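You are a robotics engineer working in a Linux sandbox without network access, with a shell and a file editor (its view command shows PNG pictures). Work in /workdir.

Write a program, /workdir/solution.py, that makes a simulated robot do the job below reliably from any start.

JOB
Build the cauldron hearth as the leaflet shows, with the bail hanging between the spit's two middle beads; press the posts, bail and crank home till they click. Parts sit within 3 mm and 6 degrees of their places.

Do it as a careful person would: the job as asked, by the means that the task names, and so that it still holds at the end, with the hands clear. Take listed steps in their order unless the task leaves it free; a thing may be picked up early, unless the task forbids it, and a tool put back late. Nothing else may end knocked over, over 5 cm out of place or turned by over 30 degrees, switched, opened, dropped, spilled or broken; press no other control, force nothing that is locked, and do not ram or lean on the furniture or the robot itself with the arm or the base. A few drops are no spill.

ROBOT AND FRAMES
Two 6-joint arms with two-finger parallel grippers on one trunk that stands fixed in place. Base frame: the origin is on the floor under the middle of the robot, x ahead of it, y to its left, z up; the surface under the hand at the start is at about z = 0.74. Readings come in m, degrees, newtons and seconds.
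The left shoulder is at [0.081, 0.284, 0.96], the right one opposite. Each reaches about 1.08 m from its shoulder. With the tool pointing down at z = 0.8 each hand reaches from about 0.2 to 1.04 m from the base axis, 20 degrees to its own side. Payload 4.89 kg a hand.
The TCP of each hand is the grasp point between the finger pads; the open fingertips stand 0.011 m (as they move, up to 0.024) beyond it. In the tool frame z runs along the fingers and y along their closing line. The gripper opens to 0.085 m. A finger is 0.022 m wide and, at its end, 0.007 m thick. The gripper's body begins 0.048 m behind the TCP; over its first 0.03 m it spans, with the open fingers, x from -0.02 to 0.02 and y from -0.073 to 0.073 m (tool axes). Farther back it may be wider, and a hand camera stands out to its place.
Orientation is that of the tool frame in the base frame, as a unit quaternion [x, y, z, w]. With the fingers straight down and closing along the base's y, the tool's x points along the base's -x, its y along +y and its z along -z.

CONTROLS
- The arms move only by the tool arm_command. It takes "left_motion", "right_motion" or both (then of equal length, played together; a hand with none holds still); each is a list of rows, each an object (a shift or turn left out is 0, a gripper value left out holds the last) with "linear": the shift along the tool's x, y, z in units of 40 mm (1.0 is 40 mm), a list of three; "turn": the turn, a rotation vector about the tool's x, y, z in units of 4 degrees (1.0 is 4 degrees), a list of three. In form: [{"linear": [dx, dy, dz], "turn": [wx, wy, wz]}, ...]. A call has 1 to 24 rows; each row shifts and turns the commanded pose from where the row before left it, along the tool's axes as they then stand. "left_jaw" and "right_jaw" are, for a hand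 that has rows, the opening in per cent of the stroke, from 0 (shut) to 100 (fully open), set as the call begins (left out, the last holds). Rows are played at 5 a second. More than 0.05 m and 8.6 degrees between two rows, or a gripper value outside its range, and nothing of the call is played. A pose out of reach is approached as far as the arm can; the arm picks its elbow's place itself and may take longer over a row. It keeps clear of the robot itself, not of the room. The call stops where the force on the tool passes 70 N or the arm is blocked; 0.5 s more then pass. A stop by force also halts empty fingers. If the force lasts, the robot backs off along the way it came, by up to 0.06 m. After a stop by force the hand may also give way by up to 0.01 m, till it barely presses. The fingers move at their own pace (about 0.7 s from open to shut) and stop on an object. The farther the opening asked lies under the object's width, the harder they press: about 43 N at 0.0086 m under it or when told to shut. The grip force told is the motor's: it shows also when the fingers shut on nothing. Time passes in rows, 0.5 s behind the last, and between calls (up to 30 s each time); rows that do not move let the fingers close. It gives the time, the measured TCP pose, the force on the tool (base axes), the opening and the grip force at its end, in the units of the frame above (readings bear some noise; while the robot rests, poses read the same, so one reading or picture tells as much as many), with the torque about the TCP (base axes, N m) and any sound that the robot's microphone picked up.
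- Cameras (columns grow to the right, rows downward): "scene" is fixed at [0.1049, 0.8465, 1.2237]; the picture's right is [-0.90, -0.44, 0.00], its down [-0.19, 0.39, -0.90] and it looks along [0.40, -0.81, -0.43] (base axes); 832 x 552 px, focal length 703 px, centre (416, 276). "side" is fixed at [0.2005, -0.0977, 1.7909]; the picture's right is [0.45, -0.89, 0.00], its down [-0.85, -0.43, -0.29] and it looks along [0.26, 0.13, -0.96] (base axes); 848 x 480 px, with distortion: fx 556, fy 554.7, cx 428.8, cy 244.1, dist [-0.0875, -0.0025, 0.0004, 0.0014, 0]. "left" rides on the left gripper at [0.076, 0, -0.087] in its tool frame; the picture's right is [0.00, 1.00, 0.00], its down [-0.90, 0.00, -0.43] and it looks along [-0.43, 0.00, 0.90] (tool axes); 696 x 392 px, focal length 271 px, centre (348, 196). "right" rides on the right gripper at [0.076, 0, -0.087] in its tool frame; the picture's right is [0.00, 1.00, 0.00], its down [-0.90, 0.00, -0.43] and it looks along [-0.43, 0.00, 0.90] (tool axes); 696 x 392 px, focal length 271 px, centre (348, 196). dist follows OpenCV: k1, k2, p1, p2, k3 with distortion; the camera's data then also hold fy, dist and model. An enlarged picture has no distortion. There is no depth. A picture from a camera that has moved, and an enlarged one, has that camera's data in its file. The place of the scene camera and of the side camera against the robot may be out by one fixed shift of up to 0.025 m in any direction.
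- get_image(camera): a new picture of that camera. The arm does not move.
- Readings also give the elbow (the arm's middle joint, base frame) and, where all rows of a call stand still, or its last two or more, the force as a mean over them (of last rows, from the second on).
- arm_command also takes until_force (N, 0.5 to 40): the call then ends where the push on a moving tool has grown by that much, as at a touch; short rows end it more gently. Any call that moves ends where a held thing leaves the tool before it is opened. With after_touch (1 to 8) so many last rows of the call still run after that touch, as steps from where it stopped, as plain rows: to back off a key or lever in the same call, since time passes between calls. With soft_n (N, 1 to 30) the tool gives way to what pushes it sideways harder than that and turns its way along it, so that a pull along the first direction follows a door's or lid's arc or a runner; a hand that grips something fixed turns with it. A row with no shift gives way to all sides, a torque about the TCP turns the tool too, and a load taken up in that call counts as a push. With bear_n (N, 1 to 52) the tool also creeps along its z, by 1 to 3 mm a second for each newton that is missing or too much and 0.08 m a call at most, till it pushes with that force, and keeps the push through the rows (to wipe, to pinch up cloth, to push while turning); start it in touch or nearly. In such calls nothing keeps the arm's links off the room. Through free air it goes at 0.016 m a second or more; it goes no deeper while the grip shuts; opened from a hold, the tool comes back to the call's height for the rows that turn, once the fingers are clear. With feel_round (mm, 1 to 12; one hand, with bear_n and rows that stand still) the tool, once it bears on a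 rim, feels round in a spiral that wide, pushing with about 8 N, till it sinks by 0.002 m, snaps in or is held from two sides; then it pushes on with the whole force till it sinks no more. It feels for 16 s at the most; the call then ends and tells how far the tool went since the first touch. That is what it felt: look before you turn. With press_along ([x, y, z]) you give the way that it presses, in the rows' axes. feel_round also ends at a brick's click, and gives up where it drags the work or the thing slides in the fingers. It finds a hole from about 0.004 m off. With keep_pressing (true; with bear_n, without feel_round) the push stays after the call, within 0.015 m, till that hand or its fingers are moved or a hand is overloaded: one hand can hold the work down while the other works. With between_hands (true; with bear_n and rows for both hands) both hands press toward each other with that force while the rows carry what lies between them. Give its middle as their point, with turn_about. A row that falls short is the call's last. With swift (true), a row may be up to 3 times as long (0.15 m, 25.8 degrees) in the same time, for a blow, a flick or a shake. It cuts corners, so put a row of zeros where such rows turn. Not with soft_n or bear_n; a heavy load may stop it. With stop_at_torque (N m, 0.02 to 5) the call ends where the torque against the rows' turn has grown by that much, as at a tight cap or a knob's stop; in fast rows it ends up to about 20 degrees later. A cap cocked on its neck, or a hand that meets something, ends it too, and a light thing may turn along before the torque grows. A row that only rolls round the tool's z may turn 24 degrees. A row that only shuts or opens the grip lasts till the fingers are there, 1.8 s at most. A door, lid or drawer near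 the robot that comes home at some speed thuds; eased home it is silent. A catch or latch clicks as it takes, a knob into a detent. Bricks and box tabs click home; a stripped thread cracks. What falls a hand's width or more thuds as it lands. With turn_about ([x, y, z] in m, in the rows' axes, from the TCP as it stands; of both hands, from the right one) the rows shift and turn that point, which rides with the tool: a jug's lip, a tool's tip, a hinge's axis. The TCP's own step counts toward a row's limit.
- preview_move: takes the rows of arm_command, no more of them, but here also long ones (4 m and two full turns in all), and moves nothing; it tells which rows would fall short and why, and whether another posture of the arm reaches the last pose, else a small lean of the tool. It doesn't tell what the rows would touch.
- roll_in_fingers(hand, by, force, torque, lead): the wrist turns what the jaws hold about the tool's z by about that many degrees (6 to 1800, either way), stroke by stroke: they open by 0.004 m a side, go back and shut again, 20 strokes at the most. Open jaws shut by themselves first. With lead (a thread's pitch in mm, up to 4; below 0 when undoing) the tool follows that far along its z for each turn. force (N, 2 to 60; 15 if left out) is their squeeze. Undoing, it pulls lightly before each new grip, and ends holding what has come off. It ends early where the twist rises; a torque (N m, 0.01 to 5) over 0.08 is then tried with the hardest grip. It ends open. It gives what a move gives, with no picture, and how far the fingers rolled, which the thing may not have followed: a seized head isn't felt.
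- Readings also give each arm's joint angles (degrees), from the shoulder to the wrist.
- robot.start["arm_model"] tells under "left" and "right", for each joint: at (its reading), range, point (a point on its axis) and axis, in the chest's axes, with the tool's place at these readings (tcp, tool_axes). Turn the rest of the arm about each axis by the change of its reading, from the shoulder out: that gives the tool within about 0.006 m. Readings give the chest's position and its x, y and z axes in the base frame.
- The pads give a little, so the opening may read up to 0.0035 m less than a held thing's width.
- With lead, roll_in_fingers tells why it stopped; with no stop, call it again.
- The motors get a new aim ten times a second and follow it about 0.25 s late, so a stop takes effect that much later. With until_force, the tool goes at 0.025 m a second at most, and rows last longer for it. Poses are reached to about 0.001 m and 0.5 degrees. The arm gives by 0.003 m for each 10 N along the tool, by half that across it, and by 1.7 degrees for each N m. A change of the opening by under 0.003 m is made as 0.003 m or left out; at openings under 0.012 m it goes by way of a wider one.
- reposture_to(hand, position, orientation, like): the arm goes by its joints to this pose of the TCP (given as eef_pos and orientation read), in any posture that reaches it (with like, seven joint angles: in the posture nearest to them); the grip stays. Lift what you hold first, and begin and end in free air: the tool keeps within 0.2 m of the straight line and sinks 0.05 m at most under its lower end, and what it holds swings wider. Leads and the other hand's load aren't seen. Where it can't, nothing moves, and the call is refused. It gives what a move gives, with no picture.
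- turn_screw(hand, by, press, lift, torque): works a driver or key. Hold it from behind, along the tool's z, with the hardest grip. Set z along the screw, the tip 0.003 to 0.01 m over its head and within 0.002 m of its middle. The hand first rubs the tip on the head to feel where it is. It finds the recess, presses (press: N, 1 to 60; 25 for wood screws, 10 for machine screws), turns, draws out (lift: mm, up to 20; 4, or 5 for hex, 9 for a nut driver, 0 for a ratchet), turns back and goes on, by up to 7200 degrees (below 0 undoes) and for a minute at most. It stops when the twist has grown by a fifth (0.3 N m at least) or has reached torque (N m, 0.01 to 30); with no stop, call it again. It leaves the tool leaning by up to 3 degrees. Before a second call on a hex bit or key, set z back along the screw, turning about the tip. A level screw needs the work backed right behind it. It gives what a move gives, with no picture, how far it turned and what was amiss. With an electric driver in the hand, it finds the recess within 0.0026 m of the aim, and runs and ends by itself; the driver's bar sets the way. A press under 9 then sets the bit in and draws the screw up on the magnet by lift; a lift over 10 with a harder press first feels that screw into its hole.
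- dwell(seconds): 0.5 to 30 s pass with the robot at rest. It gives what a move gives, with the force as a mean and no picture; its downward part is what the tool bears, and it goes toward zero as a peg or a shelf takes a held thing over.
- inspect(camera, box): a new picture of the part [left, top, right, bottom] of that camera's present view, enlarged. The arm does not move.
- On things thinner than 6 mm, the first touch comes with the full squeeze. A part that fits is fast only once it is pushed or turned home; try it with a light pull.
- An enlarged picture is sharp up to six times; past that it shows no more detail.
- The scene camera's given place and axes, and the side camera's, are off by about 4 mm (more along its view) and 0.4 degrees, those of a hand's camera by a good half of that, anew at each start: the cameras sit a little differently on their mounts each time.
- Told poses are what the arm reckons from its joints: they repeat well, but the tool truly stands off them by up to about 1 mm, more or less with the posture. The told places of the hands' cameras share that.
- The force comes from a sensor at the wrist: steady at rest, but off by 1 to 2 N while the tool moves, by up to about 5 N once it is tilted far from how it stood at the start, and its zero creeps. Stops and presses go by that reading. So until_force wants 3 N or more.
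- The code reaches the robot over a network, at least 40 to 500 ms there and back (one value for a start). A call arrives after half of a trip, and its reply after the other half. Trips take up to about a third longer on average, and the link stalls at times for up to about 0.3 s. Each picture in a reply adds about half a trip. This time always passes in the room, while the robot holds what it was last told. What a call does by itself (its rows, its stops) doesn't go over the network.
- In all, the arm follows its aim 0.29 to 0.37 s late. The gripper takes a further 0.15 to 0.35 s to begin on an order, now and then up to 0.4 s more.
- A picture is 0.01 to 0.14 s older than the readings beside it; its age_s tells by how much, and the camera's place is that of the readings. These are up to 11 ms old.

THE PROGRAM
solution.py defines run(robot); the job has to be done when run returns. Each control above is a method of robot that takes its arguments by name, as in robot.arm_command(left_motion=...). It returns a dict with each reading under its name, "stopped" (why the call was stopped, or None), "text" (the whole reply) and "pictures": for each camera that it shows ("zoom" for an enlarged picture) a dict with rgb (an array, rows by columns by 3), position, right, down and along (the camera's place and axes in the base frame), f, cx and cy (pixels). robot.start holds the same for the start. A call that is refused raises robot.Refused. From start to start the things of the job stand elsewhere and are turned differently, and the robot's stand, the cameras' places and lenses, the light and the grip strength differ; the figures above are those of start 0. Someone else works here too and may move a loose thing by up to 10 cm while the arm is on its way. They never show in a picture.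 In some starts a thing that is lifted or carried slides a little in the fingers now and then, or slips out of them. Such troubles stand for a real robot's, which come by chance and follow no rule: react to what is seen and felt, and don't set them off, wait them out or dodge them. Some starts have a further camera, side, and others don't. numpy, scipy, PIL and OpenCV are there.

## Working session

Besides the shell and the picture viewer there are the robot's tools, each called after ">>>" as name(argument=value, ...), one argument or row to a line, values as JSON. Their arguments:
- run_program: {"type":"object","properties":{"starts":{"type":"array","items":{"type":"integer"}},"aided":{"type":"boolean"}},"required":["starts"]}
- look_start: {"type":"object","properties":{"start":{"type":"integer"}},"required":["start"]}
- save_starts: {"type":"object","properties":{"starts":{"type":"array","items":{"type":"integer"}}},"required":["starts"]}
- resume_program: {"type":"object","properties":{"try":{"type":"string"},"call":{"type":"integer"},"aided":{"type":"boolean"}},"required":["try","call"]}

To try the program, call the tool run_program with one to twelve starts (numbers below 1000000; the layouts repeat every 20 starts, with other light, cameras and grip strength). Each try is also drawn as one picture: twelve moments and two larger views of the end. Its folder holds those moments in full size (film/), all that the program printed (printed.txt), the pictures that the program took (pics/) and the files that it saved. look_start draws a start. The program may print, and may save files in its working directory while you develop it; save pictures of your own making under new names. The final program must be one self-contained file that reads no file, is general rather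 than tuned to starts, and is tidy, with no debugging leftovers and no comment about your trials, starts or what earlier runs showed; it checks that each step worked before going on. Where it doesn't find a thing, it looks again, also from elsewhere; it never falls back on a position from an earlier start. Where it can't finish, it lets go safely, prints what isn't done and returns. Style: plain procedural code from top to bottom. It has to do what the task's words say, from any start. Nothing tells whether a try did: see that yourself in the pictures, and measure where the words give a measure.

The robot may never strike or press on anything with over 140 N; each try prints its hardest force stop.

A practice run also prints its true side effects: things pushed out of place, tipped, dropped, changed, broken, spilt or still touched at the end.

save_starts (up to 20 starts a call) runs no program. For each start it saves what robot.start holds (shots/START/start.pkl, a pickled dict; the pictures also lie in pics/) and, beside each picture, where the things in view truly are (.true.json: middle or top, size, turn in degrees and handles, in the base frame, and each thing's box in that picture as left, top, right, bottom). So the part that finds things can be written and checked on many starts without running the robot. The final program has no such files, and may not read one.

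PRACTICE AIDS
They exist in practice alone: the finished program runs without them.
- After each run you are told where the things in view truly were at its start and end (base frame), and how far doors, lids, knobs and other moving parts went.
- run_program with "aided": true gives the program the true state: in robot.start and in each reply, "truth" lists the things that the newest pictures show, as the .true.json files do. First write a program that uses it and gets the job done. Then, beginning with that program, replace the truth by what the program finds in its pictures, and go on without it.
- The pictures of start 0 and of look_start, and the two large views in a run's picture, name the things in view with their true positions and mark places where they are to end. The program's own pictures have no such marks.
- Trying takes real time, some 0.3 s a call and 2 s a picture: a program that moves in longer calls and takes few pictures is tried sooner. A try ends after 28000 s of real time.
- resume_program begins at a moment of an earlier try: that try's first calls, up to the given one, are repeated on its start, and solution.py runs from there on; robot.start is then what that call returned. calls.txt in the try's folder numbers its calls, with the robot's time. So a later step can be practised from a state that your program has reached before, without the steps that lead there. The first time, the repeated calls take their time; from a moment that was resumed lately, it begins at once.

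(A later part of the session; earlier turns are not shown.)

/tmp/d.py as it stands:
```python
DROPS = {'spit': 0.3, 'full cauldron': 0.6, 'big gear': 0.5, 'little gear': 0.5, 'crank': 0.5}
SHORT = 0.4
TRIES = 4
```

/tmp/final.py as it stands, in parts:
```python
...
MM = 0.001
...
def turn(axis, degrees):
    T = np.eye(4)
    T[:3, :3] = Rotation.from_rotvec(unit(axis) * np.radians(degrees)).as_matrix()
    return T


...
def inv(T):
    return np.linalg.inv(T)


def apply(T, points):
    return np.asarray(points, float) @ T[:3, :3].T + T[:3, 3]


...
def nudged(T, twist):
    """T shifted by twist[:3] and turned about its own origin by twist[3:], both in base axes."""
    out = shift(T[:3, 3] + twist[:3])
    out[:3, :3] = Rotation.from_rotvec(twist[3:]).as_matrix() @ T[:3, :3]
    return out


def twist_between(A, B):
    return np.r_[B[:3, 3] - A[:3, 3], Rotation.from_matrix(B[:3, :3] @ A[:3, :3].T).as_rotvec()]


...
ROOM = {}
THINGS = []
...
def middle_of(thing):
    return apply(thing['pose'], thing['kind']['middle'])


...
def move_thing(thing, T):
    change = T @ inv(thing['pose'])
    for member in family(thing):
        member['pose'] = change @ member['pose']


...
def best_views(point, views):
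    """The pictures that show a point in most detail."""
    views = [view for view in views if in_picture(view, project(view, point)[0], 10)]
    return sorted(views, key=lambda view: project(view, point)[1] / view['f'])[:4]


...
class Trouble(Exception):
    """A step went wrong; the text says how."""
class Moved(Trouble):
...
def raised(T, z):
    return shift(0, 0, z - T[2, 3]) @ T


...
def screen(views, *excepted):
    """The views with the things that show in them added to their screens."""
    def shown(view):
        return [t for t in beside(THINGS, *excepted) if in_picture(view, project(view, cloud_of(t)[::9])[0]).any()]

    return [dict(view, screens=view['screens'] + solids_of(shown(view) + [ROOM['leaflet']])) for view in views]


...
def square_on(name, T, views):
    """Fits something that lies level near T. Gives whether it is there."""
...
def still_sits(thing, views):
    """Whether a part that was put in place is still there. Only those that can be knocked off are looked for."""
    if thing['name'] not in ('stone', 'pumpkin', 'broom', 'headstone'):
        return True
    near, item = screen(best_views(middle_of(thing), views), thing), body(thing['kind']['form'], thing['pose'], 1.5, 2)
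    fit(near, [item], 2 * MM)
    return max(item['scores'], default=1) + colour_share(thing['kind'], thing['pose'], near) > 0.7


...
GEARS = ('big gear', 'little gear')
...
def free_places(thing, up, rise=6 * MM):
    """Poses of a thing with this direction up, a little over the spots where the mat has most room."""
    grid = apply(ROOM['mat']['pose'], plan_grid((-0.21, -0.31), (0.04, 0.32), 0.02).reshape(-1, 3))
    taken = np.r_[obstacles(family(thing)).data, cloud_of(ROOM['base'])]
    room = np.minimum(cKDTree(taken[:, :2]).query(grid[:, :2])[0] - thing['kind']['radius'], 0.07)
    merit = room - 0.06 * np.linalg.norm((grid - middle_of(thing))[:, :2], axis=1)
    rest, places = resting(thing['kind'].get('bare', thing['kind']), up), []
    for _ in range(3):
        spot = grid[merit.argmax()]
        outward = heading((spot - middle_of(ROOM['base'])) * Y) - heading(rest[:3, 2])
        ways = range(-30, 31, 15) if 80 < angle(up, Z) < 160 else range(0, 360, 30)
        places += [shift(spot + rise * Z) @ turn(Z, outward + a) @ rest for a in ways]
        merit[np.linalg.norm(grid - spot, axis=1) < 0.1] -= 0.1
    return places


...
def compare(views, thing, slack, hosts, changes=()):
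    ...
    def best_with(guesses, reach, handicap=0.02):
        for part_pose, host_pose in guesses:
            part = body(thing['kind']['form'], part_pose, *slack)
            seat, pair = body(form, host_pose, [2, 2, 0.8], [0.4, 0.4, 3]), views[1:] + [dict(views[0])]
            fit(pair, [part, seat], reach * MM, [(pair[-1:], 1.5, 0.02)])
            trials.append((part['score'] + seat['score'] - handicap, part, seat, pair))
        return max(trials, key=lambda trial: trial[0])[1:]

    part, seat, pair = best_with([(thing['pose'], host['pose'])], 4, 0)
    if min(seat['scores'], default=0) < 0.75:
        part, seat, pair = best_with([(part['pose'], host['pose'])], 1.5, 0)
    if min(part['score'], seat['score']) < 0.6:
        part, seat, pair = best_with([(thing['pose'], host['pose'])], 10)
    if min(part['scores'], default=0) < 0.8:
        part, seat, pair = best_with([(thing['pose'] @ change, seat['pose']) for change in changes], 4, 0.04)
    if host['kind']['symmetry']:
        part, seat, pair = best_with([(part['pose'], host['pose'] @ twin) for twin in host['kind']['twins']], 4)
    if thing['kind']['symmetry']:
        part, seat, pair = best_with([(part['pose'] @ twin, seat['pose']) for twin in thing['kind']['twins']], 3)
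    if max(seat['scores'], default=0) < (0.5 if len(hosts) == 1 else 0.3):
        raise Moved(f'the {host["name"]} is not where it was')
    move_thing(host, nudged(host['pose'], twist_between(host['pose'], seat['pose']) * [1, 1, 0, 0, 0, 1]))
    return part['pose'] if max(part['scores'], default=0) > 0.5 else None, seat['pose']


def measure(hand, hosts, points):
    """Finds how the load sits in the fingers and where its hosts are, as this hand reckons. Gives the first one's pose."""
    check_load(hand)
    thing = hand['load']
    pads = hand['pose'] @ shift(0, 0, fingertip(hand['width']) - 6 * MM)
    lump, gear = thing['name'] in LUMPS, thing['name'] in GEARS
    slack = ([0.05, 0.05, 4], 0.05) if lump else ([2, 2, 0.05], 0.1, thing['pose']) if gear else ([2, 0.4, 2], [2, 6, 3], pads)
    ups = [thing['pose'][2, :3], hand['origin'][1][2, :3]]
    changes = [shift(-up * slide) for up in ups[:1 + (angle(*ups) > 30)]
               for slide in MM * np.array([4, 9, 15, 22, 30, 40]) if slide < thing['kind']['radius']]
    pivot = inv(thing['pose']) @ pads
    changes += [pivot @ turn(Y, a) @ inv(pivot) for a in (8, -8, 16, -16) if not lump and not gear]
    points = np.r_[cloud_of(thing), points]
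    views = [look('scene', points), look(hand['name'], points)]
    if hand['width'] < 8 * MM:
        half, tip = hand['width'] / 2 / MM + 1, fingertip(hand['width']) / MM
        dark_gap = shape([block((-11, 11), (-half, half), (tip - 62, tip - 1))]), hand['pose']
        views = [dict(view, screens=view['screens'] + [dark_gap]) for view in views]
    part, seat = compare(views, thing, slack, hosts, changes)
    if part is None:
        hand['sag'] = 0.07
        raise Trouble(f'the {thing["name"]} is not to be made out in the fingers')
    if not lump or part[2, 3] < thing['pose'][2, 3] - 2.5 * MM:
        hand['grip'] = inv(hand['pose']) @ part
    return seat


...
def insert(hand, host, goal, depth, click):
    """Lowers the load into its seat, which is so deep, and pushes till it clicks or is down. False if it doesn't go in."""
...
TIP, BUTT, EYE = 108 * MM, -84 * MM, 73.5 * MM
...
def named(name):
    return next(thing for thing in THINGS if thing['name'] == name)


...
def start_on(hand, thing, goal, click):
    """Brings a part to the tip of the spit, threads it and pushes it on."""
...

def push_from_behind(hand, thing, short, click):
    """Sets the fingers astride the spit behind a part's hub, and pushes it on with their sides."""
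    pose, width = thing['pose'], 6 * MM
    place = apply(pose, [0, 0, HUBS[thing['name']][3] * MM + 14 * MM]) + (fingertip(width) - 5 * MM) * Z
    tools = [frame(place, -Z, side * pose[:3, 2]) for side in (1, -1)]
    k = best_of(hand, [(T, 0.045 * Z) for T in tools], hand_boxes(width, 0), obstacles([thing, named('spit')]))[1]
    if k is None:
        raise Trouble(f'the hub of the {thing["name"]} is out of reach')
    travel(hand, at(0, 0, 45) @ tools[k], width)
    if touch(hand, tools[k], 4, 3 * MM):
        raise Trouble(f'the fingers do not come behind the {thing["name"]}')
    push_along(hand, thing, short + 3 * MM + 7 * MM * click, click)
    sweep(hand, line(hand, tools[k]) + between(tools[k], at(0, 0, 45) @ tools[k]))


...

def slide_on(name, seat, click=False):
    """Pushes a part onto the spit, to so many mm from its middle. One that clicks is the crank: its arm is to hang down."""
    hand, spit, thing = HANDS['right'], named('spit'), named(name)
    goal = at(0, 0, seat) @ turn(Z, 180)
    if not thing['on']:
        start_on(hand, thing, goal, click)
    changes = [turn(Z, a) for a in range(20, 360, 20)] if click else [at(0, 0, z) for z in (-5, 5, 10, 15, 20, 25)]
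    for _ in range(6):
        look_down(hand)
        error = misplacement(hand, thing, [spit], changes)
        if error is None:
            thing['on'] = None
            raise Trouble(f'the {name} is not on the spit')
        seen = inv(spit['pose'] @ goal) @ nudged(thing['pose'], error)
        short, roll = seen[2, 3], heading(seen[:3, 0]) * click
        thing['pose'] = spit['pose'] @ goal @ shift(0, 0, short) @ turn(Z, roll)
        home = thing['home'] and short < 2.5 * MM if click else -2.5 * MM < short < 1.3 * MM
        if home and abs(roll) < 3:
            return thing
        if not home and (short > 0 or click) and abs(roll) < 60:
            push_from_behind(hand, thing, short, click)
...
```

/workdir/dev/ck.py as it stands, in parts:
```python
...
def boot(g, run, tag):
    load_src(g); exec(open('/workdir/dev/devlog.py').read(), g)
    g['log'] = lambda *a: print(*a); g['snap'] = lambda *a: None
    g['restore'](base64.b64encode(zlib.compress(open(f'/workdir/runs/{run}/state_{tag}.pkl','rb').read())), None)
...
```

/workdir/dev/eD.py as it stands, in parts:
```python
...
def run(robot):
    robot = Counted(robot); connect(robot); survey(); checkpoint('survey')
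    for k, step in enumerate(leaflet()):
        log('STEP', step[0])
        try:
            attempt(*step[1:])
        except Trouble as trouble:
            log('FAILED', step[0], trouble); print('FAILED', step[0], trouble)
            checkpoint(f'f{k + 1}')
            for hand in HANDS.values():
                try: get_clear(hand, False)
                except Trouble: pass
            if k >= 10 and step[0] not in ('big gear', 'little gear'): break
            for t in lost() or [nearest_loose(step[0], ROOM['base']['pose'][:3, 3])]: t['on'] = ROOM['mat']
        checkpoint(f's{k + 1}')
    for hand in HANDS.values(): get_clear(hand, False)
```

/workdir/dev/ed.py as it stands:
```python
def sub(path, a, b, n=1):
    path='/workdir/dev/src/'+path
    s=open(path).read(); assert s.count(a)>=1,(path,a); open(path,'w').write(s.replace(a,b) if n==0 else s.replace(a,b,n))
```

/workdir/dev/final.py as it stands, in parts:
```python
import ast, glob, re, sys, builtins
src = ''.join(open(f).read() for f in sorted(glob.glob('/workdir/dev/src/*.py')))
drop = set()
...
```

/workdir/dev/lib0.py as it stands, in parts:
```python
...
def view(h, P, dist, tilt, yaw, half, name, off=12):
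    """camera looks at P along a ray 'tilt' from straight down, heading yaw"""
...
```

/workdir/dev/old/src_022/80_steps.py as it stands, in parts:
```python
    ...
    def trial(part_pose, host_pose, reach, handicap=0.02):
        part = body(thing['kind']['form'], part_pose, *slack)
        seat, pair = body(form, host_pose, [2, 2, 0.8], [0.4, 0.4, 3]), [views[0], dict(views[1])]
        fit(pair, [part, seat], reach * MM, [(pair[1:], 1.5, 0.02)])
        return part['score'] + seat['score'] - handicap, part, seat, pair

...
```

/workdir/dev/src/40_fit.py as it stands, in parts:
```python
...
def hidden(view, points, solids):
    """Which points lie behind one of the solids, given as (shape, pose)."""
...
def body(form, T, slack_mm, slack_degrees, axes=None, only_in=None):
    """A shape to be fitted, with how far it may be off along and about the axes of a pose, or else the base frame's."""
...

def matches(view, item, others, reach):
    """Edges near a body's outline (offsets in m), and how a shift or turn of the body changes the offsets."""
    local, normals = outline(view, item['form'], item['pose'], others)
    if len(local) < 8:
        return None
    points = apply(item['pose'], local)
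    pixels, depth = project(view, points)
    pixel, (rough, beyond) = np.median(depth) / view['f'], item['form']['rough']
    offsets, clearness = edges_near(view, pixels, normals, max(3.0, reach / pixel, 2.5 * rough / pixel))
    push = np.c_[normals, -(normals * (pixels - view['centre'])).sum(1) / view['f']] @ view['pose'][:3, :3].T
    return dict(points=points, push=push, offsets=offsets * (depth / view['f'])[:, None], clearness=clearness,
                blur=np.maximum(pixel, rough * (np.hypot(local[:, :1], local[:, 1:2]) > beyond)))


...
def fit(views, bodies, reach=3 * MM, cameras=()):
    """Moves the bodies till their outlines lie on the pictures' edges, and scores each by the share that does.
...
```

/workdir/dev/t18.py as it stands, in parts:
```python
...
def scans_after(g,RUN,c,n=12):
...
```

```bash
cd /workdir/dev; cat > /tmp/e3.py <<'EOF'
import sys; sys.path.insert(0,'/workdir/dev')
from ed import sub
sub('40_fit.py', '''def matches(view, item, others, reach):''', '''def merit(item):
    """The score of a fitted body, less something if it has strayed by over three times its slack."""
    stray = twist_between(item['guess'], item['pose'])
    return item['score'] - 0.05 * max(0, np.sqrt(stray @ item['trust'] @ stray) - 3)


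def matches(view, item, others, reach):''')
sub('80_steps.py', "trials.append((part['score'] + seat['score'] - handicap, part, seat, pair))", "trials.append((merit(part) + merit(seat) - handicap, part, seat, pair))")
sub('80_steps.py', """        part, seat, pair = best_with([(thing['pose'] @ change, seat['pose']) for change in changes], 4, 0.04)
""", """        seat = max((trial[2] for trial in trials), key=merit)
        part, seat, pair = best_with([(thing['pose'] @ change, seat['pose']) for change in changes], 4, 0.04)
""")
sub('80_steps.py', """    return part['pose'] if max(part['scores'], default=0) > 0.5 else None, seat['pose']""",
"""    there = max(part['scores'], default=0) > (0.4 if thing['name'] in GEARS else 0.5)
    return part['pose'] if there else None, seat['pose']""")
sub('80_steps.py', """    if part is None:
        hand['sag'] = 0.07""", """    if part is None or abs(hand['width'] - hand['gripping']) > 2.5 * MM:
        hand['sag'] = 0.07""")
sub('80_steps.py', """    merit = room - 0.06""", """    worth = room - 0.06""")
sub('80_steps.py', "grid[merit.argmax()]", "grid[worth.argmax()]")
sub('80_steps.py', "        merit[np.linalg.norm(grid - spot", "        worth[np.linalg.norm(grid - spot")
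sub('85_spit.py', '''def slide_on(name, seat, click=False):''', '''def on_spit(pose):
    """Whether a part at this pose is on the spit's long end."""
    x, y, z = (inv(named('spit')['pose']) @ pose)[:3, 3]
    return np.hypot(x, y) < 4 * MM and 0.065 < z < TIP


def slide_on(name, seat, click=False):''')
sub('85_spit.py', """    if not thing['on']:
        start_on(hand, thing, goal, click)
""", """    if not thing['on'] and not hand['load'] and on_spit(thing['pose']):
        thing.update(on=spit, home=False, pose=spit['pose'] @ goal)
    if not thing['on']:
        start_on(hand, thing, goal, click)
""")
sub('85_spit.py', """        if error is None:
            thing['on'] = None
            raise Trouble(f'the {name} is not on the spit')""", """        if error is None or not on_spit(nudged(thing['pose'], error)):
            thing['on'] = None
            raise Trouble(f'the {name} is not on the spit')""")
sub('85_spit.py', """            push_from_behind(hand, thing, short, click)
            continue""", """            push_from_behind(hand, thing, short, click)
            thing['pose'] = spit['pose'] @ goal @ turn(Z, roll)
            continue""")
sub('70_survey.py', '''    """Whether a part that was put in place is still there. Only those that can be knocked off are looked for."""
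    if thing['name'] not in ('stone', 'pumpkin', 'broom', 'headstone'):
        return True
    near, item = screen(best_views(middle_of(thing), views), thing), body(thing['kind']['form'], thing['pose'], 1.5, 2)
    fit(near, [item], 2 * MM)
''', '''    """Whether a part that was put in place is still there. Only those that can be knocked off, and are in sight, are looked for."""
    core, item = apply(thing['pose'], thing['kind']['core']), body(thing['kind']['form'], thing['pose'], 1.5, 2)
    views = screen(views, thing) if thing['name'] in ('stone', 'pumpkin', 'broom', 'headstone') else []
    near = best_views(middle_of(thing), [view for view in views if hidden(view, core, view['screens']).mean() < 0.2])
    if not near:
        return True
    fit(near, [item], 2 * MM)
''')
EOF
python3 /tmp/e3.py; python3 final.py /tmp/final.py
cat > t19.py <<'EOF'
import sys,time,re; sys.path.insert(0,'/workdir/dev')
from ck import *
from t18 import scans_after
for RUN in sys.argv[1:]:
    tag='s16' if '031' in RUN else 's18'
    c=[int(re.match(r'\[\d+s c(\d+)',l).group(1)) for l in open(f'/workdir/runs/{RUN}/log.txt') if 'CHECKPOINT '+tag in l][0]
    boot(globals(),RUN,tag); views=scans_after(globals(),RUN,c); res=[]
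    base=ROOM['base']; level=base['pose'][2,3]; square_on('base',base['pose'],views); move_thing(base,raised(base['pose'],level))
    log=lambda *a: res.append(f"{a[1][:3]} {len(a[2])} {max(a[2],default=1)+a[3]:.2f}")
    t0=time.time(); r=[still_sits(t,views) for t in THINGS if t['on']]
    print(RUN,all(r),round(time.time()-t0,1),' '.join(res))
EOF
export OMP_NUM_THREADS=1 OPENBLAS_NUM_THREADS=1; python3 t19.py 032_start119 031_start35 032_start113 032_start114 032_start116 032_start118
```

```text
unused globals: []
lines 2167 over 130: 9
032_start119 True 5.1 pum 4 1.57 pum 4 1.54 bro 4 1.40 hea 4 1.21 sto 2 1.30 sto 1 1.40 sto 4 1.55 sto 4 1.54 sto 2 1.31
031_start35 False 4.4 pum 4 1.49 pum 4 1.37 bro 4 0.14 hea 4 1.08 sto 3 1.41 sto 1 1.28 sto 4 1.49 sto 3 1.08 sto 4 1.35
032_start113 True 4.2 pum 3 1.43 pum 4 1.48 bro 4 1.35 hea 4 1.25 sto 2 1.45 sto 2 1.42 sto 3 1.36 sto 3 1.36 sto 2 1.55
032_start114 True 4.6 pum 4 1.55 pum 4 1.53 bro 4 1.33 hea 4 1.10 sto 1 1.36 sto 2 1.30 sto 3 1.54 sto 2 1.57 sto 4 1.43
032_start116 True 4.7 pum 4 1.59 pum 4 1.56 bro 3 1.42 hea 4 1.43 sto 2 1.60 sto 4 1.47 sto 2 1.43 sto 4 1.47
032_start118 True 4.5 pum 4 1.59 pum 4 1.56 bro 4 1.44 hea 4 1.29 sto 3 1.36 sto 4 1.56 sto 1 1.37 sto 1 1.24 sto 1 1.37
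```

```bash
cd /workdir/dev; sed -i 's/    for k, step in enumerate(leaflet()):/    for k, step in enumerate(leaflet()[:LAST]):/' eD.py; printf "DROPS = {'headstone': 0.7, 'broom': 0.7, 'post': 0.4, 'bail': 0.9, 'light': 0.4, 'plug': 0.4}\nSHORT = 0\nTRIES = 5\nLAST = 14\n" > /tmp/d.py; ./mk /tmp/d.py eD.py; cp -r src old/src_033
```

```text
2308 ../solution.py
```

>>> run_program(
  starts=[40,41,42,44,45,46,52,54,56,59],
)

```text
start 40: the program ran to its end; ended at 2225 s after 1046 calls; force stops 0; side effects: none; picture: runs/033_start40/film.png
truly, at the start (base frame, m): hearth base middle [0.484, 0.038, 0.757], turned -88.0 degrees; fire light middle [0.488, 0.402, 0.762], turned 132.0 degrees; hearth stone middle [0.292, 0.185, 0.753], turned -89.0 degrees; hearth stone middle [0.366, 0.327, 0.753], turned 49.0 degrees; hearth stone middle [0.307, 0.343, 0.753], turned -4.0 degrees; hearth stone middle [0.435, 0.346, 0.753], turned 168.0 degrees; hearth stone middle [0.381, 0.215, 0.753], turned -162.0 degrees; small pumpkin middle [0.308, 0.388, 0.758], turned -127.0 degrees; small pumpkin middle [0.281, 0.233, 0.756], turned 43.0 degrees; toy broom middle [0.552, 0.265, 0.792], turned -88.0 degrees; headstone middle [0.55, 0.33, 0.771], turned -88.0 degrees; lugged cauldron middle [0.459, -0.138, 0.769], turned 2.0 degrees; potion plug middle [0.545, -0.297, 0.77], turned 156.0 degrees; beaded spit middle [0.349, 0.022, 0.762], turned -178.0 degrees; big spit gear middle [0.296, -0.225, 0.75], turned -141.0 degrees; little spit gear middle [0.3, -0.31, 0.749], turned -63.0 degrees
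truly, at the end (base frame, m): hearth base middle [0.484, 0.038, 0.757], turned -88.0 degrees; fire light middle [0.484, 0.038, 0.773], turned 130.0 degrees; hearth stone middle [0.494, 0.072, 0.769], turned -155.0 degrees; hearth stone middle [0.455, 0.058, 0.769], turned 68.0 degrees; hearth stone middle [0.496, 0.004, 0.769], turned 175.0 degrees; hearth stone middle [0.456, 0.016, 0.769], turned -167.0 degrees; hearth stone middle [0.521, 0.039, 0.769], turned -168.0 degrees; small pumpkin middle [0.44, -0.039, 0.774], turned -103.0 degrees; small pumpkin middle [0.436, 0.112, 0.774], turned 154.0 degrees; toy broom middle [0.528, 0.115, 0.808], turned -44.0 degrees; headstone middle [0.528, 0.353, 0.754], turned -165.0 degrees; lugged cauldron middle [0.459, -0.138, 0.769], turned 2.0 degrees; potion plug middle [0.459, -0.138, 0.782], turned -145.0 degrees; beaded spit middle [0.35, 0.022, 0.762], turned -178.0 degrees; big spit gear middle [0.296, -0.225, 0.75], turned -141.0 degrees; little spit gear middle [0.3, -0.31, 0.749], turned -63.0 degrees
Trying again, as the left hand was stopped: stopped in row 16 (left hand): the held thing left the tool; the commanded pose is now the measured one.
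Trying again, as dropped on purpose.
Trying again, as the headstone is not where it was.
Trying again, as the headstone is not where it was.
Trying again, as the headstone is not where it was.
FAILED headstone the headstone is not where it was
Trying again, as a move was refused: row 1 steps farther than a row can; nothing moved.
Trying again, as dropped on purpose.
Trying again, as not to be seen: plug.
Trying again, as not to be seen: plug.
Trying again, as not to be seen: plug.
FAILED plug not to be seen: plug

start 41: the program ran to its end; ended at 1821 s after 744 calls; force stops 0; side effects: none; picture: runs/033_start41/film.png
truly, at the start (base frame, m): hearth base middle [0.482, -0.022, 0.757], turned -88.0 degrees; fire light middle [0.605, 0.288, 0.762], turned -104.0 degrees; hearth stone middle [0.308, 0.312, 0.753], turned 152.0 degrees; hearth stone middle [0.52, 0.249, 0.753], turned 85.0 degrees; hearth stone middle [0.589, 0.238, 0.753], turned -179.0 degrees; hearth stone middle [0.346, 0.173, 0.753], turned 165.0 degrees; hearth stone middle [0.634, 0.221, 0.753], turned -163.0 degrees; small pumpkin middle [0.364, 0.113, 0.758], turned -10.0 degrees; small pumpkin middle [0.464, 0.134, 0.758], turned 56.0 degrees; toy broom middle [0.55, 0.206, 0.792], turned -88.0 degrees; headstone middle [0.548, 0.271, 0.771], turned -88.0 degrees; lugged cauldron middle [0.458, -0.197, 0.769], turned 2.0 degrees; potion plug middle [0.373, -0.262, 0.77], turned 62.0 degrees; beaded spit middle [0.348, -0.038, 0.762], turned -178.0 degrees; big spit gear middle [0.31, -0.182, 0.751], turned 178.0 degrees; little spit gear middle [0.471, -0.373, 0.751], turned -6.0 degrees
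truly, at the end (base frame, m): hearth base middle [0.482, -0.022, 0.757], turned -88.0 degrees; fire light middle [0.483, -0.022, 0.773], turned -123.0 degrees; hearth stone middle [0.494, -0.055, 0.769], turned -6.0 degrees; hearth stone middle [0.492, 0.013, 0.769], turned 1.0 degrees; hearth stone middle [0.452, -0.002, 0.769], turned 153.0 degrees; hearth stone middle [0.518, -0.02, 0.769], turned 156.0 degrees; hearth stone middle [0.454, -0.043, 0.769], turned -54.0 degrees; small pumpkin middle [0.438, -0.099, 0.774], turned -19.0 degrees; small pumpkin middle [0.434, 0.053, 0.774], turned 43.0 degrees; toy broom middle [0.526, 0.056, 0.808], turned -105.0 degrees; headstone middle [0.532, -0.092, 0.777], turned -88.0 degrees; lugged cauldron middle [0.458, -0.197, 0.769], turned 2.0 degrees; potion plug middle [0.373, -0.262, 0.77], turned 62.0 degrees; beaded spit middle [0.348, -0.038, 0.762], turned -178.0 degrees; big spit gear middle [0.31, -0.182, 0.751], turned 178.0 degrees; little spit gear middle [0.471, -0.373, 0.751], turned -6.0 degrees
Trying again, as dropped on purpose.
Trying again, as dropped on purpose.
Trying again, as not to be seen: post.
Trying again, as not to be seen: post.
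Trying again, as not to be seen: post.
FAILED post not to be seen: post

start 42: the program ran to its end; ended at 1360 s after 706 calls; force stops 0; side effects: none; picture: runs/033_start42/film.png
truly, at the start (base frame, m): hearth base middle [0.608, 0.067, 0.757], turned -93.0 degrees; fire light middle [0.552, 0.231, 0.762], turned -93.0 degrees; hearth stone middle [0.616, 0.218, 0.753], turned 76.0 degrees; hearth stone middle [0.443, 0.463, 0.747], turned 88.0 degrees; hearth stone middle [0.426, 0.314, 0.751], turned -66.0 degrees; hearth stone middle [0.749, 0.356, 0.753], turned 160.0 degrees; hearth stone middle [0.796, 0.334, 0.753], turned -116.0 degrees; small pumpkin middle [0.571, 0.338, 0.758], turned 23.0 degrees; small pumpkin middle [0.382, 0.266, 0.752], turned 125.0 degrees; toy broom middle [0.695, 0.288, 0.792], turned -93.0 degrees; headstone middle [0.698, 0.353, 0.771], turned -93.0 degrees; lugged cauldron middle [0.569, -0.106, 0.769], turned -3.0 degrees; potion plug middle [0.706, -0.26, 0.77], turned 132.0 degrees; beaded spit middle [0.473, 0.063, 0.762], turned 177.0 degrees; big spit gear middle [0.402, -0.034, 0.749], turned 66.0 degrees; little spit gear middle [0.509, 0.072, 0.751], turned 47.0 degrees
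truly, at the end (base frame, m): hearth base middle [0.609, 0.068, 0.757], turned -93.0 degrees; fire light middle [0.61, 0.067, 0.773], turned -72.0 degrees; hearth stone middle [0.646, 0.066, 0.769], turned 106.0 degrees; hearth stone middle [0.619, 0.033, 0.769], turned -59.0 degrees; hearth stone middle [0.581, 0.091, 0.769], turned 112.0 degrees; hearth stone middle [0.623, 0.101, 0.769], turned -152.0 degrees; hearth stone middle [0.579, 0.048, 0.769], turned -29.0 degrees; small pumpkin middle [0.568, 0.146, 0.774], turned 11.0 degrees; small pumpkin middle [0.56, -0.006, 0.774], turned 159.0 degrees; toy broom middle [0.659, 0.141, 0.808], turned -112.0 degrees; headstone middle [0.653, -0.007, 0.777], turned -93.0 degrees; lugged cauldron middle [0.569, -0.106, 0.769], turned -3.0 degrees; potion plug middle [0.569, -0.105, 0.782], turned 148.0 degrees; beaded spit middle [0.473, 0.063, 0.762], turned 177.0 degrees; big spit gear middle [0.402, -0.034, 0.749], turned 66.0 degrees; little spit gear middle [0.509, 0.072, 0.751], turned 47.0 degrees
Trying again, as dropped on purpose.
Trying again, as dropped on purpose.
Trying again, as there is no grip for the bail.
Trying again, as there is no grip for the bail.
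Trying again, as there is no grip for the bail.
FAILED bail there is no grip for the bail

start 44: the program ran to its end; ended at 2121 s after 1000 calls; force stops 0; side effects: none; picture: runs/033_start44/film.png
truly, at the start (base frame, m): hearth base middle [0.53, -0.107, 0.757], turned -90.0 degrees; fire light middle [0.577, 0.239, 0.762], turned -50.0 degrees; hearth stone middle [0.551, 0.153, 0.753], turned -167.0 degrees; hearth stone middle [0.418, 0.188, 0.753], turned -93.0 degrees; hearth stone middle [0.67, 0.257, 0.752], turned -66.0 degrees; hearth stone middle [0.35, 0.065, 0.753], turned -51.0 degrees; hearth stone middle [0.372, 0.143, 0.753], turned -153.0 degrees; small pumpkin middle [0.35, 0.239, 0.758], turned 124.0 degrees; small pumpkin middle [0.328, 0.148, 0.755], turned -179.0 degrees; toy broom middle [0.605, 0.118, 0.792], turned -90.0 degrees; headstone middle [0.605, 0.183, 0.771], turned -90.0 degrees; lugged cauldron middle [0.5, -0.282, 0.769], turned 0.0 degrees; potion plug middle [0.415, -0.254, 0.77], turned 94.0 degrees; beaded spit middle [0.395, -0.119, 0.762], turned 180.0 degrees; big spit gear middle [0.349, -0.413, 0.751], turned 24.0 degrees; little spit gear middle [0.661, -0.409, 0.751], turned 0.0 degrees
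truly, at the end (base frame, m): hearth base middle [0.531, -0.107, 0.757], turned -90.0 degrees; fire light middle [0.531, -0.107, 0.773], turned -30.0 degrees; hearth stone middle [0.567, -0.107, 0.769], turned -169.0 degrees; hearth stone middle [0.502, -0.129, 0.769], turned -33.0 degrees; hearth stone middle [0.542, -0.142, 0.769], turned -175.0 degrees; hearth stone middle [0.542, -0.073, 0.769], turned -145.0 degrees; hearth stone middle [0.502, -0.086, 0.769], turned -146.0 degrees; small pumpkin middle [0.485, -0.183, 0.774], turned 130.0 degrees; small pumpkin middle [0.485, -0.032, 0.774], turned -165.0 degrees; toy broom middle [0.577, -0.032, 0.808], turned -116.0 degrees; headstone middle [0.579, -0.18, 0.777], turned -90.0 degrees; lugged cauldron middle [0.5, -0.282, 0.769], turned 0.0 degrees; potion plug middle [0.501, -0.281, 0.782], turned 149.0 degrees; beaded spit middle [0.395, -0.119, 0.762], turned 180.0 degrees; big spit gear middle [0.349, -0.413, 0.751], turned 24.0 degrees; little spit gear middle [0.661, -0.409, 0.751], turned 0.0 degrees
Trying again, as dropped on purpose.
Trying again, as dropped on purpose.
Trying again, as the left hand was stopped: stopped in row 5 (left hand): the held thing left the tool; the commanded pose is now the measured one.
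Trying again, as dropped on purpose.
Trying again, as dropped on purpose.
Trying again, as there is no grip for the plug.
Trying again, as there is no grip for the plug.
Trying again, as dropped on purpose.
Trying again, as there is no grip for the bail.
Trying again, as there is no grip for the bail.
Trying again, as there is no grip for the bail.
FAILED bail there is no grip for the bail

start 45: the program ran to its end; ended at 2270 s after 1092 calls; force stops 0; side effects: none; picture: runs/033_start45/film.png
truly, at the start (base frame, m): hearth base middle [0.533, -0.092, 0.757], turned -91.0 degrees; fire light middle [0.364, 0.143, 0.762], turned -66.0 degrees; hearth stone middle [0.365, 0.237, 0.753], turned 146.0 degrees; hearth stone middle [0.359, 0.062, 0.753], turned 43.0 degrees; hearth stone middle [0.435, 0.264, 0.753], turned 147.0 degrees; hearth stone middle [0.556, 0.079, 0.753], turned -67.0 degrees; hearth stone middle [0.459, 0.312, 0.747], turned -55.0 degrees; small pumpkin middle [0.697, 0.172, 0.758], turned 119.0 degrees; small pumpkin middle [0.498, 0.057, 0.758], turned 97.0 degrees; toy broom middle [0.613, 0.131, 0.792], turned -91.0 degrees; headstone middle [0.614, 0.196, 0.771], turned -91.0 degrees; lugged cauldron middle [0.499, -0.266, 0.769], turned -1.0 degrees; potion plug middle [0.557, -0.393, 0.77], turned 27.0 degrees; beaded spit middle [0.398, -0.101, 0.762], turned 179.0 degrees; big spit gear middle [0.477, -0.41, 0.751], turned -124.0 degrees; little spit gear middle [0.343, -0.163, 0.751], turned -134.0 degrees
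truly, at the end (base frame, m): hearth base middle [0.534, -0.093, 0.757], turned -92.0 degrees; fire light middle [0.534, -0.093, 0.773], turned -30.0 degrees; hearth stone middle [0.505, -0.071, 0.769], turned 173.0 degrees; hearth stone middle [0.546, -0.059, 0.769], turned -40.0 degrees; hearth stone middle [0.504, -0.114, 0.769], turned 23.0 degrees; hearth stone middle [0.57, -0.094, 0.769], turned -71.0 degrees; hearth stone middle [0.544, -0.127, 0.769], turned -74.0 degrees; small pumpkin middle [0.486, -0.167, 0.774], turned -155.0 degrees; small pumpkin middle [0.49, -0.016, 0.774], turned 158.0 degrees; toy broom middle [0.582, -0.018, 0.808], turned -83.0 degrees; headstone middle [0.581, 0.135, 0.76], turned 19.0 degrees; lugged cauldron middle [0.499, -0.266, 0.769], turned -2.0 degrees; potion plug middle [0.499, -0.266, 0.782], turned 28.0 degrees; beaded spit middle [0.398, -0.101, 0.762], turned 179.0 degrees; big spit gear middle [0.477, -0.41, 0.751], turned -124.0 degrees; little spit gear middle [0.343, -0.163, 0.751], turned -134.0 degrees
Trying again, as dropped on purpose.
Trying again, as dropped on purpose.
Trying again, as there is no grip for the headstone.
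Trying again, as the headstone is not where it was.
Trying again, as not to be seen: headstone.
FAILED headstone the headstone is not where it was
Trying again, as dropped on purpose.
Trying again, as not to be seen: headstone.
Trying again, as not to be seen: headstone.
Trying again, as not to be seen: headstone.
FAILED broom not to be seen: headstone
Trying again, as dropped on purpose.

start 46: the program ran to its end; ended at 1854 s after 835 calls; force stops 0; side effects: none; picture: runs/033_start46/film.png
truly, at the start (base frame, m): hearth base middle [0.58, 0.093, 0.757], turned -90.0 degrees; fire light middle [0.531, 0.299, 0.762], turned -14.0 degrees; hearth stone middle [0.565, 0.416, 0.753], turned -117.0 degrees; hearth stone middle [0.404, 0.29, 0.753], turned -167.0 degrees; hearth stone middle [0.423, 0.34, 0.753], turned -141.0 degrees; hearth stone middle [0.477, 0.242, 0.753], turned -164.0 degrees; hearth stone middle [0.755, 0.384, 0.753], turned -162.0 degrees; small pumpkin middle [0.704, 0.336, 0.758], turned 29.0 degrees; small pumpkin middle [0.457, 0.458, 0.757], turned 8.0 degrees; toy broom middle [0.655, 0.318, 0.792], turned -90.0 degrees; headstone middle [0.655, 0.383, 0.771], turned -90.0 degrees; lugged cauldron middle [0.524, -0.075, 0.769], turned 73.0 degrees; potion plug middle [0.432, -0.235, 0.77], turned -41.0 degrees; beaded spit middle [0.445, 0.081, 0.762], turned 180.0 degrees; big spit gear middle [0.383, 0.083, 0.749], turned 78.0 degrees; little spit gear middle [0.699, -0.237, 0.751], turned -127.0 degrees
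truly, at the end (base frame, m): hearth base middle [0.58, 0.093, 0.757], turned -90.0 degrees; fire light middle [0.58, 0.092, 0.773], turned 8.0 degrees; hearth stone middle [0.55, 0.071, 0.769], turned -77.0 degrees; hearth stone middle [0.591, 0.127, 0.769], turned -113.0 degrees; hearth stone middle [0.551, 0.114, 0.769], turned 134.0 degrees; hearth stone middle [0.616, 0.093, 0.769], turned -117.0 degrees; hearth stone middle [0.591, 0.058, 0.769], turned 69.0 degrees; small pumpkin middle [0.534, 0.169, 0.774], turned -1.0 degrees; small pumpkin middle [0.534, 0.017, 0.774], turned -42.0 degrees; toy broom middle [0.626, 0.168, 0.808], turned -109.0 degrees; headstone middle [0.628, 0.02, 0.777], turned -90.0 degrees; lugged cauldron middle [0.524, -0.075, 0.769], turned 73.0 degrees; potion plug middle [0.524, -0.075, 0.782], turned -17.0 degrees; beaded spit middle [0.445, 0.081, 0.762], turned 180.0 degrees; big spit gear middle [0.383, 0.083, 0.749], turned 78.0 degrees; little spit gear middle [0.699, -0.237, 0.751], turned -127.0 degrees
Trying again, as the stone is not where it was.
Trying again, as dropped on purpose.
Trying again, as dropped on purpose.
Trying again, as dropped on purpose.
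Trying again, as dropped on purpose.
Trying again, as there is no grip for the bail.
Trying again, as there is no grip for the bail.
Trying again, as there is no grip for the bail.
FAILED bail the bail is not where it was

start 52: the program ran to its end; ended at 1806 s after 811 calls; force stops 0; side effects: none; picture: runs/033_start52/film.png
truly, at the start (base frame, m): hearth base middle [0.595, -0.024, 0.757], turned -96.0 degrees; fire light middle [0.484, 0.174, 0.762], turned 74.0 degrees; hearth stone middle [0.516, 0.316, 0.753], turned -86.0 degrees; hearth stone middle [0.664, 0.156, 0.753], turned 7.0 degrees; hearth stone middle [0.502, 0.242, 0.753], turned -38.0 degrees; hearth stone middle [0.629, 0.103, 0.753], turned -118.0 degrees; hearth stone middle [0.559, 0.315, 0.753], turned -4.0 degrees; small pumpkin middle [0.596, 0.205, 0.758], turned 36.0 degrees; small pumpkin middle [0.737, 0.276, 0.758], turned 36.0 degrees; toy broom middle [0.693, 0.192, 0.792], turned -96.0 degrees; headstone middle [0.699, 0.256, 0.771], turned -96.0 degrees; lugged cauldron middle [0.56, -0.195, 0.769], turned 122.0 degrees; potion plug middle [0.457, -0.315, 0.77], turned 21.0 degrees; beaded spit middle [0.459, -0.022, 0.762], turned 174.0 degrees; big spit gear middle [0.639, -0.347, 0.751], turned -161.0 degrees; little spit gear middle [0.461, -0.378, 0.749], turned -17.0 degrees
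truly, at the end (base frame, m): hearth base middle [0.596, -0.025, 0.757], turned -96.0 degrees; fire light middle [0.596, -0.025, 0.773], turned 108.0 degrees; hearth stone middle [0.603, -0.06, 0.769], turned 136.0 degrees; hearth stone middle [0.61, 0.008, 0.769], turned -78.0 degrees; hearth stone middle [0.569, -0.001, 0.769], turned -16.0 degrees; hearth stone middle [0.632, -0.029, 0.769], turned -165.0 degrees; hearth stone middle [0.565, -0.043, 0.769], turned 45.0 degrees; small pumpkin middle [0.558, 0.055, 0.774], turned 31.0 degrees; small pumpkin middle [0.542, -0.096, 0.774], turned -4.0 degrees; toy broom middle [0.638, 0.108, 0.761], turned 42.0 degrees; headstone middle [0.636, -0.102, 0.777], turned -96.0 degrees; lugged cauldron middle [0.56, -0.195, 0.769], turned 122.0 degrees; potion plug middle [0.56, -0.195, 0.782], turned 33.0 degrees; beaded spit middle [0.459, -0.022, 0.762], turned 174.0 degrees; big spit gear middle [0.639, -0.347, 0.751], turned -161.0 degrees; little spit gear middle [0.462, -0.378, 0.749], turned -17.0 degrees
Trying again, as dropped on purpose.
Trying again, as dropped on purpose.
Trying again, as dropped on purpose.
Trying again, as the broom is not where it was.
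Trying again, as the broom is not where it was.
Trying again, as the broom is not where it was.
FAILED broom the broom is not where it was
Trying again, as dropped on purpose.
Trying again, as there is no grip for the bail.
Trying again, as there is no grip for the bail.
Trying again, as there is no grip for the bail.
FAILED bail there is no grip for the bail

start 54: the program ran to its end; ended at 3129 s after 1646 calls; force stops 0; side effects: none; picture: runs/033_start54/film.png
truly, at the start (base frame, m): hearth base middle [0.442, 0.017, 0.757], turned -91.0 degrees; fire light middle [0.281, 0.335, 0.762], turned 0.0 degrees; hearth stone middle [0.27, 0.243, 0.753], turned 175.0 degrees; hearth stone middle [0.393, 0.351, 0.753], turned 153.0 degrees; hearth stone middle [0.606, 0.256, 0.753], turned 69.0 degrees; hearth stone middle [0.266, 0.207, 0.753], turned 10.0 degrees; hearth stone middle [0.264, 0.417, 0.747], turned -59.0 degrees; small pumpkin middle [0.439, 0.372, 0.758], turned 10.0 degrees; small pumpkin middle [0.416, 0.198, 0.758], turned 40.0 degrees; toy broom middle [0.521, 0.241, 0.792], turned -91.0 degrees; headstone middle [0.522, 0.306, 0.771], turned -91.0 degrees; lugged cauldron middle [0.395, -0.166, 0.769], turned -59.0 degrees; potion plug middle [0.319, -0.249, 0.77], turned -80.0 degrees; beaded spit middle [0.307, 0.008, 0.762], turned 179.0 degrees; big spit gear middle [0.279, -0.188, 0.751], turned -158.0 degrees; little spit gear middle [0.441, -0.251, 0.751], turned 71.0 degrees
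truly, at the end (base frame, m): hearth base middle [0.444, 0.016, 0.757], turned -91.0 degrees; fire light middle [0.444, 0.016, 0.773], turned 30.0 degrees; hearth stone middle [0.415, 0.038, 0.769], turned -176.0 degrees; hearth stone middle [0.414, -0.005, 0.769], turned -176.0 degrees; hearth stone middle [0.48, 0.016, 0.769], turned -17.0 degrees; hearth stone middle [0.456, 0.051, 0.769], turned -31.0 degrees; hearth stone middle [0.301, 0.189, 0.753], turned 73.0 degrees; small pumpkin middle [0.397, -0.058, 0.774], turned -49.0 degrees; small pumpkin middle [0.399, 0.093, 0.774], turned 66.0 degrees; toy broom middle [0.491, 0.091, 0.808], turned -104.0 degrees; headstone middle [0.441, 0.032, 0.78], turned -102.0 degrees; lugged cauldron middle [0.396, -0.165, 0.769], turned -59.0 degrees; potion plug middle [0.397, -0.165, 0.782], turned -88.0 degrees; beaded spit middle [0.307, 0.008, 0.762], turned 179.0 degrees; big spit gear middle [0.279, -0.188, 0.751], turned -158.0 degrees; little spit gear middle [0.441, -0.251, 0.751], turned 71.0 degrees
Trying again, as dropped on purpose.
Trying again, as the stone is not where it was.
Trying again, as the stone is not to be made out in the fingers.
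Trying again, as the stone is not where it was.
Trying again, as the stone has slipped out.
Trying again, as the left hand was stopped: stopped in row 4 (left hand): the held thing left the tool; the commanded pose is now the measured one.
Trying again, as the stone does not go in.
Trying again, as the stone does not go in.
Trying again, as the stone does not go in.
FAILED stone the stone does not go in
Trying again, as dropped on purpose.
Trying again, as there is no grip for the headstone.
Trying again, as there is no grip for the headstone.
Trying again, as there is no grip for the headstone.
FAILED headstone there is no grip for the headstone
Trying again, as dropped on purpose.
Trying again, as dropped on purpose.
Trying again, as dropped on purpose.
Trying again, as the plug is not where it was.
Trying again, as dropped on purpose.
Trying again, as the bail is not where it was.
Trying again, as the bail is not where it was.
Trying again, as the bail is not where it was.
FAILED bail the bail is not where it was

start 56: the program ran to its end; ended at 1699 s after 850 calls; force stops 0; side effects: none; picture: runs/033_start56/film.png
truly, at the start (base frame, m): hearth base middle [0.43, 0.143, 0.757], turned -90.0 degrees; fire light middle [0.339, 0.494, 0.762], turned 65.0 degrees; hearth stone middle [0.304, 0.373, 0.753], turned 26.0 degrees; hearth stone middle [0.554, 0.412, 0.753], turned 68.0 degrees; hearth stone middle [0.248, 0.249, 0.753], turned -111.0 degrees; hearth stone middle [0.46, 0.469, 0.753], turned -113.0 degrees; hearth stone middle [0.243, 0.365, 0.753], turned -108.0 degrees; small pumpkin middle [0.43, 0.333, 0.758], turned 55.0 degrees; small pumpkin middle [0.357, 0.32, 0.758], turned 116.0 degrees; toy broom middle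 [0.505, 0.368, 0.792], turned -90.0 degrees; headstone middle [0.505, 0.433, 0.771], turned -90.0 degrees; lugged cauldron middle [0.354, -0.018, 0.769], turned 72.0 degrees; potion plug middle [0.399, -0.2, 0.77], turned -8.0 degrees; beaded spit middle [0.295, 0.131, 0.762], turned 180.0 degrees; big spit gear middle [0.527, 0.099, 0.751], turned -95.0 degrees; little spit gear middle [0.348, -0.101, 0.751], turned 171.0 degrees
truly, at the end (base frame, m): hearth base middle [0.431, 0.143, 0.757], turned -90.0 degrees; fire light middle [0.431, 0.143, 0.773], turned -33.0 degrees; hearth stone middle [0.442, 0.178, 0.769], turned -27.0 degrees; hearth stone middle [0.402, 0.122, 0.769], turned 117.0 degrees; hearth stone middle [0.467, 0.143, 0.769], turned -179.0 degrees; hearth stone middle [0.442, 0.109, 0.769], turned 59.0 degrees; hearth stone middle [0.402, 0.164, 0.769], turned -148.0 degrees; small pumpkin middle [0.385, 0.067, 0.774], turned 12.0 degrees; small pumpkin middle [0.385, 0.219, 0.774], turned 130.0 degrees; toy broom middle [0.476, 0.219, 0.808], turned -69.0 degrees; headstone middle [0.479, 0.071, 0.777], turned 90.0 degrees; lugged cauldron middle [0.354, -0.018, 0.769], turned 72.0 degrees; potion plug middle [0.354, -0.019, 0.782], turned 41.0 degrees; beaded spit middle [0.295, 0.131, 0.762], turned 180.0 degrees; big spit gear middle [0.527, 0.099, 0.751], turned -95.0 degrees; little spit gear middle [0.348, -0.101, 0.751], turned 172.0 degrees
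Trying again, as dropped on purpose.
Trying again, as dropped on purpose.
Trying again, as dropped on purpose.
Trying again, as dropped on purpose.
Trying again, as the bail is not where it was.
Trying again, as the bail is not where it was.

start 59: the program ran to its end; ended at 1053 s after 516 calls; force stops 0; side effects: none; picture: runs/033_start59/film.png
truly, at the start (base frame, m): hearth base middle [0.668, 0.038, 0.757], turned -92.0 degrees; fire light middle [0.682, 0.196, 0.762], turned 80.0 degrees; hearth stone middle [0.84, 0.316, 0.753], turned -90.0 degrees; hearth stone middle [0.486, 0.175, 0.753], turned 160.0 degrees; hearth stone middle [0.496, 0.228, 0.753], turned 85.0 degrees; hearth stone middle [0.58, 0.343, 0.753], turned 78.0 degrees; hearth stone middle [0.548, 0.387, 0.753], turned 10.0 degrees; small pumpkin middle [0.668, 0.405, 0.756], turned 118.0 degrees; small pumpkin middle [0.64, 0.354, 0.758], turned -3.0 degrees; toy broom middle [0.749, 0.261, 0.792], turned -92.0 degrees; headstone middle [0.751, 0.326, 0.771], turned -92.0 degrees; lugged cauldron middle [0.575, -0.141, 0.769], turned 141.0 degrees; potion plug middle [0.634, -0.333, 0.768], turned -14.0 degrees; beaded spit middle [0.533, 0.03, 0.762], turned 178.0 degrees; big spit gear middle [0.712, -0.283, 0.751], turned -24.0 degrees; little spit gear middle [0.773, -0.215, 0.751], turned -119.0 degrees
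truly, at the end (base frame, m): hearth base middle [0.669, 0.037, 0.757], turned -92.0 degrees; fire light middle [0.668, 0.036, 0.773], turned 54.0 degrees; hearth stone middle [0.64, 0.016, 0.769], turned -37.0 degrees; hearth stone middle [0.705, 0.035, 0.769], turned 166.0 degrees; hearth stone middle [0.682, 0.07, 0.769], turned -22.0 degrees; hearth stone middle [0.641, 0.058, 0.769], turned 98.0 degrees; hearth stone middle [0.68, 0.002, 0.769], turned -136.0 degrees; small pumpkin middle [0.621, -0.038, 0.774], turned 117.0 degrees; small pumpkin middle [0.626, 0.114, 0.774], turned -21.0 degrees; toy broom middle [0.718, 0.111, 0.808], turned -101.0 degrees; headstone middle [0.715, -0.037, 0.777], turned -92.0 degrees; lugged cauldron middle [0.575, -0.141, 0.769], turned 141.0 degrees; potion plug middle [0.634, -0.333, 0.767], turned -14.0 degrees; beaded spit middle [0.533, 0.03, 0.762], turned 178.0 degrees; big spit gear middle [0.712, -0.283, 0.751], turned -24.0 degrees; little spit gear middle [0.773, -0.215, 0.751], turned -119.0 degrees
Trying again, as dropped on purpose.
Trying again, as there is no grip for the post.
Trying again, as there is no grip for the post.
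Trying again, as there is no grip for the post.
FAILED post there is no grip for the post
```

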